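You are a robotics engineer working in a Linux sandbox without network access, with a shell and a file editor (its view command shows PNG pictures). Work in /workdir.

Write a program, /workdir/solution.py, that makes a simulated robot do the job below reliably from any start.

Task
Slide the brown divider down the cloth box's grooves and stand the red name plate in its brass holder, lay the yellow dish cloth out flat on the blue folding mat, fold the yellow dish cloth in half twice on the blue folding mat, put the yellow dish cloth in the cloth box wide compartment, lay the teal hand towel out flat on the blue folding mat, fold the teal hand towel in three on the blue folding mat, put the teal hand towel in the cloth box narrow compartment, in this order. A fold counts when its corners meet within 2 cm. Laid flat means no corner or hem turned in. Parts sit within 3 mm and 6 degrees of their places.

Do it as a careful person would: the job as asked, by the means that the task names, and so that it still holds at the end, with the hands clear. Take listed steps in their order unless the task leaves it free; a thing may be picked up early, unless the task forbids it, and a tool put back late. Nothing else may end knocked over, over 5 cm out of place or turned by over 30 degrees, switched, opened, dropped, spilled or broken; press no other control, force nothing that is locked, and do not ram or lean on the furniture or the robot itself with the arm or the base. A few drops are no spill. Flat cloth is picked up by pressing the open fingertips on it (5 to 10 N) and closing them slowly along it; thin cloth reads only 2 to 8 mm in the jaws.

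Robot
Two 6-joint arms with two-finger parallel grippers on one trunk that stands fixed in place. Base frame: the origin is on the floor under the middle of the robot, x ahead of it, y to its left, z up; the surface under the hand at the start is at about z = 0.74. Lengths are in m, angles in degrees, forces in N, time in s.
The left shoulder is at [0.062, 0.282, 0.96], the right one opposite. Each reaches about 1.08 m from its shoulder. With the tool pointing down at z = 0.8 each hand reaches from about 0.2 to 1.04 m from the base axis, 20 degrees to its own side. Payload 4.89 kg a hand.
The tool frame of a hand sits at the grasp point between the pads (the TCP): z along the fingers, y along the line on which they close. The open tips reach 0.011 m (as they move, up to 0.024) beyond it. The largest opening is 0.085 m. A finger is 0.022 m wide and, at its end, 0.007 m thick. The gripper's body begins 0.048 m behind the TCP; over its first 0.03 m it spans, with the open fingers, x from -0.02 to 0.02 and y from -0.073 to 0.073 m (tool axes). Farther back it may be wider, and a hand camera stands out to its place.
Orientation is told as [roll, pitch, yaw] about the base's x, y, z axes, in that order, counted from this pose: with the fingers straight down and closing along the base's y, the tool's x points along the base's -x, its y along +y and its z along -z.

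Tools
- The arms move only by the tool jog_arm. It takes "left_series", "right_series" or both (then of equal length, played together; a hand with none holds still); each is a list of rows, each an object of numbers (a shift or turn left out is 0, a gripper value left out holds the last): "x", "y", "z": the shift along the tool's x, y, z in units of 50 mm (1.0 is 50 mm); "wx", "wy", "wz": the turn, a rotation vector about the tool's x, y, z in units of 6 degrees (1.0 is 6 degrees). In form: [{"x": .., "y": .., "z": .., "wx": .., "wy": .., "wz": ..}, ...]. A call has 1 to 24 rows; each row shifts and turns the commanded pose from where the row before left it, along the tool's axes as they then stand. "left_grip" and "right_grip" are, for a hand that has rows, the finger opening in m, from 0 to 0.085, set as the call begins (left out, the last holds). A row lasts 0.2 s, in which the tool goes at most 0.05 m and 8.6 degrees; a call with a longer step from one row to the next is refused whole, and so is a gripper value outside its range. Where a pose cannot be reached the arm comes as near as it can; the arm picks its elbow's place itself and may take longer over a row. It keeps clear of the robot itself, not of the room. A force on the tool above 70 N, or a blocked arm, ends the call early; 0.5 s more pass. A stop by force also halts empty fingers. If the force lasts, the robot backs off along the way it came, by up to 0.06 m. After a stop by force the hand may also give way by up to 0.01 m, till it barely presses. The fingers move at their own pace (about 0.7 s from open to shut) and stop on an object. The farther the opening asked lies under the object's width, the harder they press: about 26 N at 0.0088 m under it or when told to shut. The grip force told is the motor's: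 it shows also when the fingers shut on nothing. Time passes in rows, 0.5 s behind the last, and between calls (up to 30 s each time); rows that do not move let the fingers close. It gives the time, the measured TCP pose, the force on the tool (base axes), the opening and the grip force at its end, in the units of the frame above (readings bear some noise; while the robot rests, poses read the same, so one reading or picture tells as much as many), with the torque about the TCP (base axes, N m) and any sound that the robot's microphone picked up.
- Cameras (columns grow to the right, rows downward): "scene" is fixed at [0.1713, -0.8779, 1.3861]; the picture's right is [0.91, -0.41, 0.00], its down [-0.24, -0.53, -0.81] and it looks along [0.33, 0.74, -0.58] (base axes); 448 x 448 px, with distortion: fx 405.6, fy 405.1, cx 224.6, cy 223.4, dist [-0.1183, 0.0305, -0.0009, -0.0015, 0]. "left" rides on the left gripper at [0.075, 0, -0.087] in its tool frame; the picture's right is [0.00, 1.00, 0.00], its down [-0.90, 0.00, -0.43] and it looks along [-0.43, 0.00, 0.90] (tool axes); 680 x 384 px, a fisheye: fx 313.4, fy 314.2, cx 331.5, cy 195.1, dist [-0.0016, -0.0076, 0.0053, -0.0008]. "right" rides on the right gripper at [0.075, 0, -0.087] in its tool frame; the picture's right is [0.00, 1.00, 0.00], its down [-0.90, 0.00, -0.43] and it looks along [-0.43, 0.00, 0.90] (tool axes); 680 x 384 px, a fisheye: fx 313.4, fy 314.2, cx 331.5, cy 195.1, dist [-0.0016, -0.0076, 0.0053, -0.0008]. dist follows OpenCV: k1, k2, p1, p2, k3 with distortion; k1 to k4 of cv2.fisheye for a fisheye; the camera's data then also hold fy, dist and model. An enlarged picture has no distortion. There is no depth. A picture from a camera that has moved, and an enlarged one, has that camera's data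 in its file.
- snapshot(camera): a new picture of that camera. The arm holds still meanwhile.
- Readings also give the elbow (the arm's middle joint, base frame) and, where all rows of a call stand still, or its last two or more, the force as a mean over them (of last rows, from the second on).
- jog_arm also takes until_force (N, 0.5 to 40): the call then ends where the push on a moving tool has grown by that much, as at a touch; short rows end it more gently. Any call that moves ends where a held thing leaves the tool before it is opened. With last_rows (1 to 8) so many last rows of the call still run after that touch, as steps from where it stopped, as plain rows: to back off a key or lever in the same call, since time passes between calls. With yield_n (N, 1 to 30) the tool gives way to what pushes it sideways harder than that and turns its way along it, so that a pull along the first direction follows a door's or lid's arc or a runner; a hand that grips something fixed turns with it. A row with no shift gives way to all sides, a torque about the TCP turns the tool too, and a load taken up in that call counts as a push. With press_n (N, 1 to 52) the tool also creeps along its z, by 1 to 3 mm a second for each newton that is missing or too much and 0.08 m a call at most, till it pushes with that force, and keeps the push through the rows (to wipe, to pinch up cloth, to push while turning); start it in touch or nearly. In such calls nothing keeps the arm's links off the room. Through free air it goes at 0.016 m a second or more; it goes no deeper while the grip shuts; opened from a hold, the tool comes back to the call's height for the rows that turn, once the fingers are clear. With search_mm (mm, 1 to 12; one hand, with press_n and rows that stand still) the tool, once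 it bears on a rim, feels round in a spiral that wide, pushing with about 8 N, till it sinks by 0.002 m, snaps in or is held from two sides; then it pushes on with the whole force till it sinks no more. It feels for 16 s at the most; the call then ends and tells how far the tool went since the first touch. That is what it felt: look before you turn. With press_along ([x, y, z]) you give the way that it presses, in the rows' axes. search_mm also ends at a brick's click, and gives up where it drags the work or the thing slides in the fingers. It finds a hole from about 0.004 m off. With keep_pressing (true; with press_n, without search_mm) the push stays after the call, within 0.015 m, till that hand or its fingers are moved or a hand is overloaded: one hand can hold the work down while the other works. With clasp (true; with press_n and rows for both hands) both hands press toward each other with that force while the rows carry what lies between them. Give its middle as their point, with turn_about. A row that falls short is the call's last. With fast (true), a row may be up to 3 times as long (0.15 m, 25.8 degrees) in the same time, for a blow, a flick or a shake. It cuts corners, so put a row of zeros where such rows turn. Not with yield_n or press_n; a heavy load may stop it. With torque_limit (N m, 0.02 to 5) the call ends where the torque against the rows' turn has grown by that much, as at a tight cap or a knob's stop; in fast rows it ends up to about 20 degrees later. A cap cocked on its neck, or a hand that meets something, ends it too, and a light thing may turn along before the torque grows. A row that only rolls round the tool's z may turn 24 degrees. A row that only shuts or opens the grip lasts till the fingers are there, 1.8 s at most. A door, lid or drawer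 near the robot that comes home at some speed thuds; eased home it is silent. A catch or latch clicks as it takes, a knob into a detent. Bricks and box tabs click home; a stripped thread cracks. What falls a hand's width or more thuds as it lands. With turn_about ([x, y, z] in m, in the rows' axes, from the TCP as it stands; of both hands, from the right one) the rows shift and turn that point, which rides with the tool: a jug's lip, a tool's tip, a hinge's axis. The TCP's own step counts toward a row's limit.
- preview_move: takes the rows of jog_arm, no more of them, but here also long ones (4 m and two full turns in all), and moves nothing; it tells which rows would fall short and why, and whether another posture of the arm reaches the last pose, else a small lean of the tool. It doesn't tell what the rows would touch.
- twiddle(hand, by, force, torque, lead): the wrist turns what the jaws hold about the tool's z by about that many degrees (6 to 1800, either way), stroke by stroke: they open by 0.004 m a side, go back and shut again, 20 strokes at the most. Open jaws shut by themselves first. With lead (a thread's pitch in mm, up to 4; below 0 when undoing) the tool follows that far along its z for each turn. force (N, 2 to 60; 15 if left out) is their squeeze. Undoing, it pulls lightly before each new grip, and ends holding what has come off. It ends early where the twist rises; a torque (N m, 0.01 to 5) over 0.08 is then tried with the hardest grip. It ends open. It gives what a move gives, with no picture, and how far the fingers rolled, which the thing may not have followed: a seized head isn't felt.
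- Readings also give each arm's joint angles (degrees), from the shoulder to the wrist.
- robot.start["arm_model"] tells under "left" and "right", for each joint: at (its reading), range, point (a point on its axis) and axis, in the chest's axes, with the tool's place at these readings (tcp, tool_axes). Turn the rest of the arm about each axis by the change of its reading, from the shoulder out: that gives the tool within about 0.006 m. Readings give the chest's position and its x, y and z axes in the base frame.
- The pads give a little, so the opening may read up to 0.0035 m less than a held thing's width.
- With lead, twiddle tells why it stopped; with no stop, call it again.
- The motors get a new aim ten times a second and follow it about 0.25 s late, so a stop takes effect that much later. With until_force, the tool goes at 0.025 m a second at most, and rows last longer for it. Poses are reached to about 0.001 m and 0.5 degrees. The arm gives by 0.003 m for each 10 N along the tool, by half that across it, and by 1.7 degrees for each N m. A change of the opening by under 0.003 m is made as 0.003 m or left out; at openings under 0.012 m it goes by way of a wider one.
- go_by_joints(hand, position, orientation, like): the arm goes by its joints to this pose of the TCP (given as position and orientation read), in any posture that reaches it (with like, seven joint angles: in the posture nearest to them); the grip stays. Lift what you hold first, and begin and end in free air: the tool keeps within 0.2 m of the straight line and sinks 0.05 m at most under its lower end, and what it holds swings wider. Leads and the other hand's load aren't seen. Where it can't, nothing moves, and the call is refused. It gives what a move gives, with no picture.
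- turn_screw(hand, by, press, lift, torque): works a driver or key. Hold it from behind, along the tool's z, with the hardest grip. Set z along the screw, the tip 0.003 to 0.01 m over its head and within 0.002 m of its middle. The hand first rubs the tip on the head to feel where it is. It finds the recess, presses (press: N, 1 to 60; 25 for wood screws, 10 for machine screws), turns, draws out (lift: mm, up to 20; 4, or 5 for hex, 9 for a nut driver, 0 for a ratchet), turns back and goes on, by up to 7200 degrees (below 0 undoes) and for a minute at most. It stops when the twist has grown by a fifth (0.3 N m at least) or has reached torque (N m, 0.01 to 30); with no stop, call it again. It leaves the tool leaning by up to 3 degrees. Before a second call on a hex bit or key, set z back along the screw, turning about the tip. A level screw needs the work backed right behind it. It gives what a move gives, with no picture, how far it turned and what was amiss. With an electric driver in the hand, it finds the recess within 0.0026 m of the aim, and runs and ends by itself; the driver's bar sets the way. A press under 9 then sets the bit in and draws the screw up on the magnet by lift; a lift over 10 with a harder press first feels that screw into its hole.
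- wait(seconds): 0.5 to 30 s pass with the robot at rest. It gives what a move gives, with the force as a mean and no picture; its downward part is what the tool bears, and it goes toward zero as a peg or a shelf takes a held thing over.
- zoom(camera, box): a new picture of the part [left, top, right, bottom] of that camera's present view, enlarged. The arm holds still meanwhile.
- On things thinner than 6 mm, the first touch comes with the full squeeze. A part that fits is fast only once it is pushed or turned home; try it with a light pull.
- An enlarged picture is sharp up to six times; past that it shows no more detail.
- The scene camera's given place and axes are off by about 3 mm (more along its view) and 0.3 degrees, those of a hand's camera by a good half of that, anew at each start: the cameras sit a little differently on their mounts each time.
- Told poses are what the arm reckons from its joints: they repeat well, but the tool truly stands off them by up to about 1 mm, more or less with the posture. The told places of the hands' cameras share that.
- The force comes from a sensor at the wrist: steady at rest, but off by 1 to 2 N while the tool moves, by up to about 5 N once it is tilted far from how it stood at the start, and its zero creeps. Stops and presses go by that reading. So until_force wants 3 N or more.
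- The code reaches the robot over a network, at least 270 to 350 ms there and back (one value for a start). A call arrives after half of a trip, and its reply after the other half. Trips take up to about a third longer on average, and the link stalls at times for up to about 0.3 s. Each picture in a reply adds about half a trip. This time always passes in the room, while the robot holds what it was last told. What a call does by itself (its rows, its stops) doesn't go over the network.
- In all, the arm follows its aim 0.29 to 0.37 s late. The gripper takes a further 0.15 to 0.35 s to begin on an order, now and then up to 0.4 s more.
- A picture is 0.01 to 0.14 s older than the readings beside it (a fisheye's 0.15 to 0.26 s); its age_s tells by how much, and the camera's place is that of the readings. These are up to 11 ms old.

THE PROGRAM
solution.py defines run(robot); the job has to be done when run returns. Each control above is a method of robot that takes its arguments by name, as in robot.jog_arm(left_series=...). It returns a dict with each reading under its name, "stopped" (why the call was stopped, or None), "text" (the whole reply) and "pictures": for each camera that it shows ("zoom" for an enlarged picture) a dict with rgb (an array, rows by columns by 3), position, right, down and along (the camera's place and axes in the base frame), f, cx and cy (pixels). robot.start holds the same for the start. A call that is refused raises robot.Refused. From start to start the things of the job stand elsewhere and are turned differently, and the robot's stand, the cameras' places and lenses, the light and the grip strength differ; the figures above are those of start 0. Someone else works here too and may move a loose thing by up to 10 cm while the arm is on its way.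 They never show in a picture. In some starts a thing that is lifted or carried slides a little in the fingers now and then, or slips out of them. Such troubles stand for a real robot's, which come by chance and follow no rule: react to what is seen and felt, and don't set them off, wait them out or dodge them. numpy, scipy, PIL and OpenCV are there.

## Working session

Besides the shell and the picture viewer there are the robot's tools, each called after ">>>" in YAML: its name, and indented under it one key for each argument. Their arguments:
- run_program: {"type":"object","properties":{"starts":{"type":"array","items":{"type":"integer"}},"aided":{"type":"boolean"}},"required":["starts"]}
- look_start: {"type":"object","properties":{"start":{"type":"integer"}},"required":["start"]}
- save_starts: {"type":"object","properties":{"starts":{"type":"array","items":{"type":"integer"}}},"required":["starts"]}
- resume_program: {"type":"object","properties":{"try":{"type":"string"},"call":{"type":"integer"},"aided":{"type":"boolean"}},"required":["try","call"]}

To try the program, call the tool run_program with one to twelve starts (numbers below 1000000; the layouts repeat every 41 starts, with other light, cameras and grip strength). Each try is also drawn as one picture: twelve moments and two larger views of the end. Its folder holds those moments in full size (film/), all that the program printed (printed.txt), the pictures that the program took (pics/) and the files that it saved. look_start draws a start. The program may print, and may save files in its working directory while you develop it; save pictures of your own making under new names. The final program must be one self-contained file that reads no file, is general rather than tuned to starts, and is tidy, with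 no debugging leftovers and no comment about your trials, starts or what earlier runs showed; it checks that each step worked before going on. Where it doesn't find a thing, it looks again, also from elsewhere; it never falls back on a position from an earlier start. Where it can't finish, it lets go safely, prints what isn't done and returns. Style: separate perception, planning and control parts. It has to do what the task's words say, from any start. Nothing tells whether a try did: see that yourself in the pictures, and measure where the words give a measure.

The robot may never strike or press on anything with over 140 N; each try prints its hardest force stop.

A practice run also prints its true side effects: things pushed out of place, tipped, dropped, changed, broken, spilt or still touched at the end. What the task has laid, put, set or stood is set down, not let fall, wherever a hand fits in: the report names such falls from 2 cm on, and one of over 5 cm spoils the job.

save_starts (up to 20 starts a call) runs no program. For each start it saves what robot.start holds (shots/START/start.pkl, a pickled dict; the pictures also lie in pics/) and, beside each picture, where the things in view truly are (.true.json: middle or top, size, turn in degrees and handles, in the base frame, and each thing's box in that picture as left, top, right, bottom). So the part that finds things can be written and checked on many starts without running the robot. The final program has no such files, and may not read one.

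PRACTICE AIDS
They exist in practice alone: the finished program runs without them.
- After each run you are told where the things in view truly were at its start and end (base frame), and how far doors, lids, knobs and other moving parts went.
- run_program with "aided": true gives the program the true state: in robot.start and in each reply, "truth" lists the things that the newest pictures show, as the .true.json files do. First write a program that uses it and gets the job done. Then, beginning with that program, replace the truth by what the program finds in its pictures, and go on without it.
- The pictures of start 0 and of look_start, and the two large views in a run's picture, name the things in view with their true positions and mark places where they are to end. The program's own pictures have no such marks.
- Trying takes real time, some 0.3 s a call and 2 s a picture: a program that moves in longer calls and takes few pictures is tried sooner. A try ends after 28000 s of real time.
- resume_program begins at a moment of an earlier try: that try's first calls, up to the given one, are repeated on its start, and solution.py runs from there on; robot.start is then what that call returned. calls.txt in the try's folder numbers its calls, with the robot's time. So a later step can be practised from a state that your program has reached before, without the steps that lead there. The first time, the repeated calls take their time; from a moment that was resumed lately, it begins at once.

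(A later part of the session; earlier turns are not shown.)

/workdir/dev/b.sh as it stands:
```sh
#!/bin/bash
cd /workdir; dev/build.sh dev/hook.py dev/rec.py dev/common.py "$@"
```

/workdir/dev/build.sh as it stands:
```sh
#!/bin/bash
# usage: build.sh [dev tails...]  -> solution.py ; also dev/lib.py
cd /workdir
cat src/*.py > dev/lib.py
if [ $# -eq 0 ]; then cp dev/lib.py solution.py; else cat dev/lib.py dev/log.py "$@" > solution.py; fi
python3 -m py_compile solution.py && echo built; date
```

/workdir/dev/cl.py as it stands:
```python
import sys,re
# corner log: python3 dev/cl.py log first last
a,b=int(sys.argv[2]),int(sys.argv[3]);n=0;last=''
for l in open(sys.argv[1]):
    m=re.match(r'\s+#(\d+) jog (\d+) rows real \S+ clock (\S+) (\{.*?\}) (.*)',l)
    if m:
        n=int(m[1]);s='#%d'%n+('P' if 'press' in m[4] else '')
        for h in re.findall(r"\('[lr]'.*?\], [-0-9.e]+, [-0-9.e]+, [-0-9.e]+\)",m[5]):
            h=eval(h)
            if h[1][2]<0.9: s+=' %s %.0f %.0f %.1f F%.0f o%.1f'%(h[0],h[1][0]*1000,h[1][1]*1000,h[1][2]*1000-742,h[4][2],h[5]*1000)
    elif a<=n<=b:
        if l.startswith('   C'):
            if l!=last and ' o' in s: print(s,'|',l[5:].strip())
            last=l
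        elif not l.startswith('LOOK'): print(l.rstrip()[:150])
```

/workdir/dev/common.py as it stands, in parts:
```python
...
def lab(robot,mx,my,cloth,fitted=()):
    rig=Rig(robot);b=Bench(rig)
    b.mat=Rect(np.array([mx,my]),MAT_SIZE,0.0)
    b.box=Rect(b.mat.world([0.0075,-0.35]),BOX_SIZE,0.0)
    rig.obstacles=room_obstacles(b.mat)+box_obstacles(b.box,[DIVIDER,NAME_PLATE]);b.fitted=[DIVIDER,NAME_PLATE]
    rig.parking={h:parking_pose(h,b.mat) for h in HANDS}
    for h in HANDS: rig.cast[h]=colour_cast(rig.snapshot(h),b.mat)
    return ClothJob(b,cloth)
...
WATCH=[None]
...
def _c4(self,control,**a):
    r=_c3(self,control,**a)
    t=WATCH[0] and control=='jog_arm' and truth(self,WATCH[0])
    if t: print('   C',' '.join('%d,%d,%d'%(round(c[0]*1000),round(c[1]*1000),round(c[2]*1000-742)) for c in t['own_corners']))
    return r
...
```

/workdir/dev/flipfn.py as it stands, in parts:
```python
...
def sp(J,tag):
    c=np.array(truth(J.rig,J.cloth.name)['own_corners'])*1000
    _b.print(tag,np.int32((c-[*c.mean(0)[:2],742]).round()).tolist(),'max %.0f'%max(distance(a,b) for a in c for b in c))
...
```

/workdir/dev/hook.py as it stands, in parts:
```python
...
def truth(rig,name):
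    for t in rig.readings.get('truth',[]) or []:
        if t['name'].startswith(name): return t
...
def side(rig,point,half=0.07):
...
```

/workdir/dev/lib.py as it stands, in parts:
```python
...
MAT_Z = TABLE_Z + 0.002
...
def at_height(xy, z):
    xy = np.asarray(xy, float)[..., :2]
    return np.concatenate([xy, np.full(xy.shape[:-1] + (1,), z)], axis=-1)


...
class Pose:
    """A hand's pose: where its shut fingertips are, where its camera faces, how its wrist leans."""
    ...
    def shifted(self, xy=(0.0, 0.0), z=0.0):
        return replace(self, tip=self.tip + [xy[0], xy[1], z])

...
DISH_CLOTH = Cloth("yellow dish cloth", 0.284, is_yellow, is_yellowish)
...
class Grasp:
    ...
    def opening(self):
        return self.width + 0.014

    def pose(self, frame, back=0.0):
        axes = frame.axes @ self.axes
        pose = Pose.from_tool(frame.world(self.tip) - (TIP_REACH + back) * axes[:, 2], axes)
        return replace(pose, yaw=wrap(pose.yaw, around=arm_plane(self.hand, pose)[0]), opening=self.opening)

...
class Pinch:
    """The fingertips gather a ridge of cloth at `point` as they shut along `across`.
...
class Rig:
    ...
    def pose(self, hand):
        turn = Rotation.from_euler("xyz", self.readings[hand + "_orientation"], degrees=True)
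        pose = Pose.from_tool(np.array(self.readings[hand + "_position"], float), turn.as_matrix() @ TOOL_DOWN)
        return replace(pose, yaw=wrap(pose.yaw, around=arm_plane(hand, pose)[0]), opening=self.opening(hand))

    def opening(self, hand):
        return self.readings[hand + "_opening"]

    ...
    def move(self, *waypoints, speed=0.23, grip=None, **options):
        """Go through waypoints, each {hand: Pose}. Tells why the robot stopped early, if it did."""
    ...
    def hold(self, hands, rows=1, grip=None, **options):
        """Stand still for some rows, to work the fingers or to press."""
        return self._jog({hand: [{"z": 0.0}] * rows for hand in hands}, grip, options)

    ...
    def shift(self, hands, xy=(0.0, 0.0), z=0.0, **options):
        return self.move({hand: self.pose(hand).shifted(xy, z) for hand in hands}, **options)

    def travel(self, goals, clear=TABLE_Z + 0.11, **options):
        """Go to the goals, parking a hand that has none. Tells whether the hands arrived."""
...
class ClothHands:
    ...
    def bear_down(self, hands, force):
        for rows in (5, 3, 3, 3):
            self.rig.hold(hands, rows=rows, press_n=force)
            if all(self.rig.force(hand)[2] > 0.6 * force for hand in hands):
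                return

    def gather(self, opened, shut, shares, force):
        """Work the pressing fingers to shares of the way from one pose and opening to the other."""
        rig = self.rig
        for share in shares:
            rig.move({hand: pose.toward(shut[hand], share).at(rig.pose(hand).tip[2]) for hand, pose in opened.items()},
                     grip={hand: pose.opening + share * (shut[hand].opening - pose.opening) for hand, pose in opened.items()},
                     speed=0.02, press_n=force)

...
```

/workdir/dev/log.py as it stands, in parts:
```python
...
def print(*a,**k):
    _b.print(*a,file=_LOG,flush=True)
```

View /tmp/m.png

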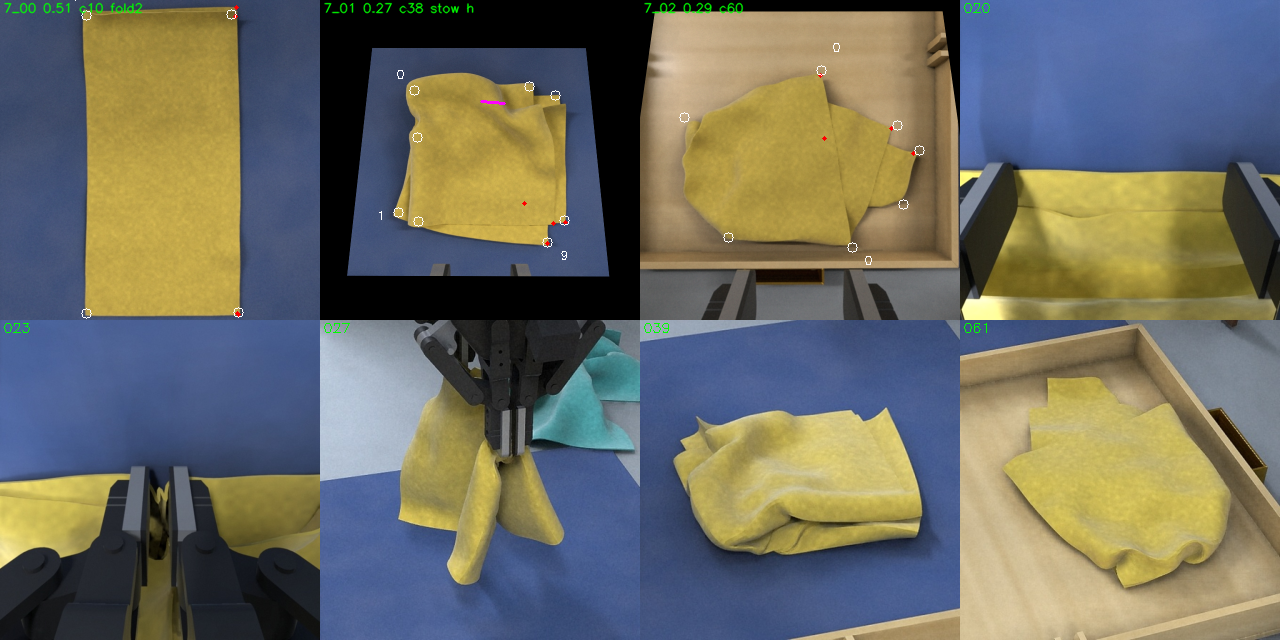

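```bash
cd /workdir && ls dev/t*.py | tr '\n' ' '; grep -n -o -E "(press_n=|FORCE ?= ?|force=)[0-9.]+" dev/t*.py | awk -F: '{print $1,$3}' | sort | uniq -c | awk '{printf "%s %s; ",$2,$3}'; echo; grep -h TRIAL runs/0[012]*/log.txt runs/0[012]*/printed.txt 2>/dev/null | cut -c1-150 | head -70
```

```text
dev/t10.py dev/t11.py dev/t12.py dev/t13.py dev/t14.py dev/t15.py dev/t16.py dev/t17.py dev/t18.py dev/t19.py dev/t2.py dev/t20.py dev/t21.py dev/t22.py dev/t23.py dev/t24.py dev/t25.py dev/t26.py dev/t27.py dev/t28.py dev/t29.py dev/t3.py dev/t4.py dev/t5.py dev/t6.py dev/t7.py dev/t8.py dev/t9.py dev/t_flat.py dev/tab.py dev/t11.py press_n=3.0; dev/t11.py press_n=7.0; dev/t2.py force=3.0; dev/t2.py force=4; dev/t2.py press_n=7; dev/t25.py force=3.0; dev/t28.py FORCE=9.0; dev/t3.py force=3; dev/t3.py press_n=3; dev/t4.py force=4; dev/t4.py press_n=7; dev/t5.py press_n=7; dev/t6.py force=3.0; dev/t6.py press_n=7; dev/t8.py force=3; dev/t_flat.py force=3.5; dev/t_flat.py press_n=6; 
TRIAL ridge x 0.12 w 0.036 pre 0.0 tq [0.15, 0.01] [2.9 0. ]
TRIAL ridge x 0.127 w 0.036 pre 0.0 tq [0.12, 0.1] [6.5 2.3]
TRIAL ridge x 0.134 w 0.036 pre 0.0 tq [0.05, 0.05] [3.6 2.3]
TRIAL ridge x 0.12 w 0.043 pre 0.0 tq [0.04, 0.04] [9.6 4.4]
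TRIAL ridge x 0.127 w 0.043 pre 0.0 tq [0.03, 0.05] [2.9 2.9]
TRIAL ridge x 0.134 w 0.043 pre 0.0 tq [0.04, 0.13] [3.1 5.7]
TRIAL ridge x 0.12 w 0.05 pre 0.0 tq [0.16, 0.17] [4.4 4.4]
TRIAL ridge x 0.127 w 0.05 pre 0.0 tq [0.2, 0.21] [2.3 3.6]
TRIAL ridge x 0.134 w 0.05 pre 0.0 tq [0.08, 0.2] [6.8 5.2]
TRIAL hemridge x 0.028999999999999998 w 0.04 pre 0.0 tq [-0.09, 0.1] [2.1 3.1]
TRIAL hemridge x 0.034 w 0.05 pre 0.0 tq [-0.16, 0.14] [3.1 2.3]
TRIAL edge x 0.0085 w 0.033 pre 0.0 tq [-0.14, -0.14] [0.  2.3]
TRIAL edge x 0.0085 w 0.033 pre 0.0165 tq [-0.07, -0.13] [2.3 3.6]
TRIAL edge x 0.012 w 0.04 pre 0.0 tq [0.01, -0.16] [2.9 2.3]
TRIAL edge x 0.012 w 0.04 pre 0.02 tq [-0.05, -0.1] [8.3 4.4]
TRIAL edge x 0.016 w 0.048 pre 0.0 tq [0.3, 0.07] [ 3.6 10.4]
TRIAL edge x 0.016 w 0.048 pre 0.024 tq [0.1, -0.14] [5.2 3.6]
TRIAL start ([[0.821, -0.069, 0.743], [0.838, -0.065, 0.756], [0.814, -0.065, 0.763], [0.829, -0.102, 0.743]], 0.27, 0.764)
TRIAL waited ([[0.821, -0.069, 0.743], [0.838, -0.065, 0.756], [0.814, -0.065, 0.763], [0.829, -0.102, 0.743]], 0.27, 0.764)
TRIAL on hem ([[0.821, -0.069, 0.743], [0.838, -0.065, 0.756], [0.829, -0.064, 0.749], [0.829, -0.102, 0.743]], 0.27, 0.763)
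TRIAL after wipe ([[0.821, -0.069, 0.743], [0.838, -0.065, 0.756], [0.821, -0.062, 0.761], [0.829, -0.102, 0.743]], 0.27, 0.762)
TRIAL pressed ([[0.821, -0.069, 0.742], [0.838, -0.066, 0.756], [0.829, -0.062, 0.744], [0.829, -0.102, 0.743]], 0.28, 0.763)
TRIAL after press ([[0.821, -0.069, 0.743], [0.839, -0.065, 0.756], [0.825, -0.062, 0.756], [0.829, -0.102, 0.743]], 0.28, 0.763)
TRIAL after spine wipe ([[0.821, -0.069, 0.743], [0.839, -0.065, 0.755], [0.826, -0.061, 0.755], [0.829, -0.102, 0.743]], 0.28, 0.761)
```

```bash
cd /workdir && cat > dev/t30.py <<'EOF'
def cs(rig):
    return ' '.join('%d,%d,%d'%(round(c[0]*1000),round(c[1]*1000),round(c[2]*1000-742)) for c in truth(rig,'yellow')['own_corners'])
@guarded
def run(robot):
    J=lab(robot,0.52,-0.08,DISH_CLOTH);H=J.hands;rig=J.rig;H.second_try=False;WATCH[0]='yellow'
    h='left'
    for x,force,shares in ((0.60,30.0,(0.5,1.0)),(0.43,15.0,(0.5,1.0)),(0.515,7.0,np.linspace(0,1,9)[1:])):
        p=Pinch(np.array([x,-0.04]),np.array([1.0,0]),0.048,2)
        o,s=[{h:replace(q,yaw=-90.0)} for q in p.poses]
        rig.travel({h:o[h].shifted(z=0.005)},grip=0.048)
        H.bear_down(o,force);H.bear_down(o,force)
        a=cs(rig);z=rig.pose(h).tip[2]
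        H.gather(o,s,shares,force)
        rig.hold(o,grip=0.0)
        _b.print(force,'z %.1f'%(z*1000-742),'open',rig.opening(h),a,'>',cs(rig))
        rig.shift(o,z=0.05,speed=0.1);_b.print('  lifted',rig.opening(h),cs(rig))
        side(rig,rig.pose(h).tip-[0,0,0.02],0.1)
        rig.move({h:s[h].shifted(z=0.003)},speed=0.1)
        H.bear_down(o,7.0);H.gather(s,o,(0.5,1.0),7.0)
    for name,xy in (('two',(0.515,-0.1)),('mat',(0.515,0.04))):
        q=Pose(at_height(xy,MAT_Z+0.008),0.0)
        rig.travel({h:q},grip=0.0);H.bear_down([h],20.0)
        for _ in range(2):
            rig.shift([h],(0,0.008),speed=0.01,press_n=20.0);_b.print(name,rig.force(h),round(rig.pose(h).tip[1],4),cs(rig))
EOF
dev/b.sh dev/t30.py
```

```text
built
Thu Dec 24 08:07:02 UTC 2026
```

>>> resume_program:
  try: "runs/031_start7"
  call: 97
  aided: true

```text
start 7: the program ran to its end; ended at 298 s after 58 calls; force stops 0; side effects: none; picture: runs/055_start7/film.png
truly, at the start (base frame, m): brown divider middle [0.764, -0.137, 0.768], turned -82.0 degrees; red name plate middle [0.823, -0.129, 0.781], turned -82.0 degrees; yellow dish cloth middle [0.465, 0.197, 0.76], its own corners [[0.442, 0.217, 0.741], [0.45, 0.134, 0.741], [0.519, 0.186, 0.741], [0.449, 0.303, 0.741]], 25% lying open; blue folding mat top [0.52, -0.08, 0.742], turned -90.0 degrees; cloth box wide compartment top [0.587, -0.43, 0.746], turned -90.0 degrees; teal hand towel middle [0.685, 0.207, 0.754], its own corners [[0.764, 0.254, 0.779], [0.758, 0.172, 0.741], [0.714, 0.081, 0.743], [0.553, 0.208, 0.741]], 45% lying open; cloth box narrow compartment top [0.433, -0.43, 0.746], turned -90.0 degrees; cloth box middle [0.535, -0.43, 0.758], turned -90.0 degrees; slotted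 rest middle [0.794, -0.133, 0.749], turned -82.0 degrees
truly, at the end (base frame, m): brown divider middle [0.764, -0.137, 0.768], turned -82.0 degrees; red name plate middle [0.823, -0.129, 0.781], turned -82.0 degrees; yellow dish cloth middle [0.515, -0.07, 0.746], its own corners [[0.372, -0.017, 0.743], [0.656, -0.017, 0.744], [0.607, 0.014, 0.743], [0.403, 0.01, 0.752]], 50% lying open; blue folding mat top [0.52, -0.08, 0.742], turned -90.0 degrees; cloth box wide compartment top [0.587, -0.43, 0.746], turned -90.0 degrees; teal hand towel middle [0.685, 0.207, 0.754], its own corners [[0.764, 0.254, 0.779], [0.758, 0.172, 0.741], [0.714, 0.081, 0.743], [0.553, 0.209, 0.743]], 45% lying open; cloth box narrow compartment top [0.433, -0.43, 0.746], turned -90.0 degrees; slotted rest middle [0.794, -0.133, 0.749], turned -82.0 degrees; cloth box middle [0.535, -0.43, 0.758], turned -90.0 degrees
30.0 z -1.3 open 0.0072 370,-18,1 657,-17,1 658,-16,3 378,-19,16 > 371,-17,1 656,-17,1 642,-16,7 401,0,12
  lifted 0.0019 372,-17,1 656,-17,1 597,-11,10 406,2,12
15.0 z -0.8 open 0.0024 371,-17,1 656,-17,2 596,-14,2 403,2,8 > 372,-17,1 656,-17,2 596,-12,2 417,-1,8
  lifted 0.0019 372,-17,1 656,-17,2 593,-10,2 413,-1,48
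7.0 z -0.6 open 0.0045 372,-17,1 656,-17,2 593,-10,3 401,3,9 > 372,-17,1 656,-17,1 585,-10,1 400,4,8
  lifted 0.0024 372,-17,1 656,-17,1 583,-11,1 405,10,11
two [-1.6 -8.8 18. ] -0.0964 372,-17,1 656,-17,1 587,2,9 404,10,10
two [ 0.2 -9.3 20.1] -0.0892 372,-17,1 656,-17,2 607,14,1 403,10,10
mat [ -0.6 -13.1  15. ] 0.0421 372,-17,1 656,-17,2 607,14,1 403,10,10
mat [ -0.5 -13.5  22.3] 0.0494 372,-17,1 656,-17,2 607,14,1 403,10,10
```

```bash
cd /workdir && for r in 044 050; do echo $r; python3 dev/cl.py runs/${r}_start7/log.txt 14 26 | grep -v -E "TORQUE|ACT"; done; echo 043; python3 dev/cl.py runs/043_start7/log.txt 17 23| grep -v -E "TORQUE|ACT"; echo 050 stow; python3 dev/cl.py runs/050_start7/log.txt 50 62| grep -v -E "TORQUE|ACT"; echo 051;  python3 dev/cl.py runs/051_start7/log.txt 58 68| grep -v -E "TORQUE|ACT"
```

```text
044
#14P l 641 -73 -1.9 F2 o50.9 | 370,-18,1 657,-17,1 658,-16,3 378,-19,16
#16P l 637 -74 -1.0 F7 o41.3 | 370,-18,1 657,-17,1 658,-17,3 379,-19,16
#17P l 630 -75 0.3 F7 o31.7 | 370,-18,1 657,-21,1 658,-21,2 379,-19,16
#18P l 624 -75 0.9 F6 o22.1 | 370,-18,1 656,-25,1 657,-26,2 379,-19,16
#19P l 621 -75 1.4 F5 o12.5 | 370,-18,1 652,-31,4 652,-31,9 379,-19,16
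#20 l 621 -74 2.9 F7 o4.5 | 370,-18,1 650,-32,6 647,-33,13 383,-18,14
#21 l 414 -75 14.7 F1 o4.0 | 370,-18,1 437,-28,13 425,-24,20 383,-18,15
#22 l 414 -74 14.7 F1 o25.9 | 370,-18,1 419,-25,36 406,-19,34 383,-18,15
#23 l 370 -75 9.8 F1 o25.9 | 370,-18,1 382,-17,17 367,-24,18 380,-18,10
#24P l 370 -74 7.0 F1 o25.9 | 370,-18,1 382,-17,16 366,-24,15 379,-18,9
#25P l 370 -74 4.9 F2 o25.9 | 370,-18,1 382,-18,17 366,-23,12 379,-18,9
050
#14P r 642 -84 -2.6 F6 o50.4 | 370,-18,1 657,-17,1 658,-16,3 378,-19,16
#15P r 638 -84 -1.1 F7 o41.3 | 370,-18,1 657,-17,1 659,-16,3 379,-19,16
#16P r 631 -84 -0.1 F7 o31.7 | 370,-18,1 657,-19,1 658,-19,2 379,-19,16
#17P r 627 -84 0.7 F6 o21.6 | 370,-18,1 656,-22,1 658,-23,2 379,-19,16
#18P r 622 -85 1.4 F7 o12.0 | 370,-18,1 654,-31,2 654,-30,7 379,-19,16
#19 r 622 -85 1.4 F7 o4.0 | 370,-18,1 651,-34,7 649,-32,20 382,-18,15
#20 r 410 -86 15.5 F2 o4.0 | 370,-18,1 438,-38,35 424,-35,43 382,-19,16
#21 r 410 -86 15.6 F2 o25.9 | 370,-18,1 394,-24,38 388,-26,41 382,-19,16
#22 r 366 -86 10.2 F1 o25.9 | 370,-18,1 378,-20,16 358,-32,18 378,-19,10
#23P r 366 -86 8.4 F1 o25.9 | 370,-18,1 378,-20,16 358,-32,19 378,-19,10
#24P r 366 -86 7.6 F1 o25.9 | 370,-18,1 378,-20,17 359,-32,20 378,-19,11
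#26P r 366 -86 4.8 F2 o25.9 | 370,-18,1 378,-20,18 359,-33,20 378,-19,11
043
#17P l 626 -40 2.2 F6 o21.6 r 625 -135 1.8 F7 o21.6 | 370,-18,1 637,-20,4 638,-17,6 379,-19,16
#18P l 621 -40 3.0 F5 o12.0 r 621 -134 2.3 F5 o12.0 | 370,-18,1 626,-20,2 626,-18,9 379,-19,16
#19 l 620 -40 3.2 F6 o4.0 r 618 -134 2.6 F7 o4.5 | 370,-18,1 622,-19,3 623,-19,12 380,-19,15
#20 l 412 -40 16.0 F4 o4.0 r 416 -136 15.3 F1 o4.5 | 370,-18,1 413,-21,16 414,-20,25 382,-19,16
#21 l 412 -41 14.9 F1 o25.9 r 416 -136 14.3 F-0 o26.4 | 370,-18,1 417,-21,17 419,-20,18 381,-19,16
#22 l 367 -40 9.8 F0 o25.9 r 372 -136 9.8 F-0 o26.4 | 370,-18,1 375,-22,16 368,-21,20 375,-19,3
#23P l 367 -41 6.1 F2 o25.9 r 372 -136 5.3 F1 o26.4 | 370,-18,1 371,-23,10 365,-21,17 375,-19,2
050 stow
#50P r 501 -86 5.2 F1 o30.1 | 370,-18,1 370,-24,15 357,-31,16 377,-19,9
#53P r 499 -86 1.2 F4 o25.9 | 370,-18,1 370,-24,16 357,-31,16 377,-19,9
#55P r 494 -86 1.6 F6 o16.8 | 370,-18,1 370,-24,15 357,-31,16 377,-19,9
#57 r 492 -86 2.8 F8 o9.9 | 370,-18,1 371,-24,16 357,-31,17 377,-19,9
#58 r 587 -262 58.0 F0 o8.3 | 632,-144,1 630,-152,12 620,-139,18 633,-152,8
#59 r 588 -509 12.2 F0 o8.3 | 650,-380,5 650,-393,18 642,-378,22 652,-389,14
#60 r 588 -509 12.4 F0 o35.5 | 650,-380,5 650,-394,18 642,-379,23 652,-389,14
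051
#58P l 399 -53 -1.0 F1 o49.9 r 397 -144 0.4 F1 o50.4 | 669,-20,1 381,-16,1 382,-15,3 658,-25,13
#60P l 401 -53 0.3 F9 o39.2 r 400 -144 -0.2 F8 o41.3 | 669,-20,2 382,-17,1 383,-16,3 657,-25,12
#61P l 406 -52 1.2 F7 o29.6 r 405 -144 1.2 F8 o31.7 | 668,-21,1 390,-16,5 387,-18,4 655,-25,13
#62P l 412 -52 2.0 F6 o21.1 r 410 -145 1.8 F8 o22.4 | 668,-21,1 396,-20,4 395,-20,5 655,-25,13
#63P l 417 -53 2.1 F4 o11.2 r 418 -145 2.0 F5 o13.1 | 668,-21,1 407,-21,4 407,-20,5 655,-25,13
#64 l 418 -53 2.2 F3 o3.2 r 418 -144 2.8 F5 o6.7 | 668,-21,1 410,-22,4 411,-20,10 655,-25,13
#65 l 630 -48 16.1 F0 o3.2 r 626 -140 15.0 F3 o3.5 | 668,-21,2 626,-16,20 631,-14,25 654,-26,13
#66 l 630 -48 16.4 F1 o24.8 r 626 -140 14.1 F1 o25.6 | 668,-20,1 635,-13,28 641,-12,37 660,-27,10
#67 l 674 -49 9.8 F1 o25.3 r 671 -140 10.2 F1 o25.6 | 668,-21,1 668,-15,25 692,-17,12 670,-36,3
#68P l 674 -49 6.2 F1 o25.3 r 671 -140 7.7 F2 o25.6 | 668,-20,1 671,-15,20 690,-16,14 671,-36,2
```

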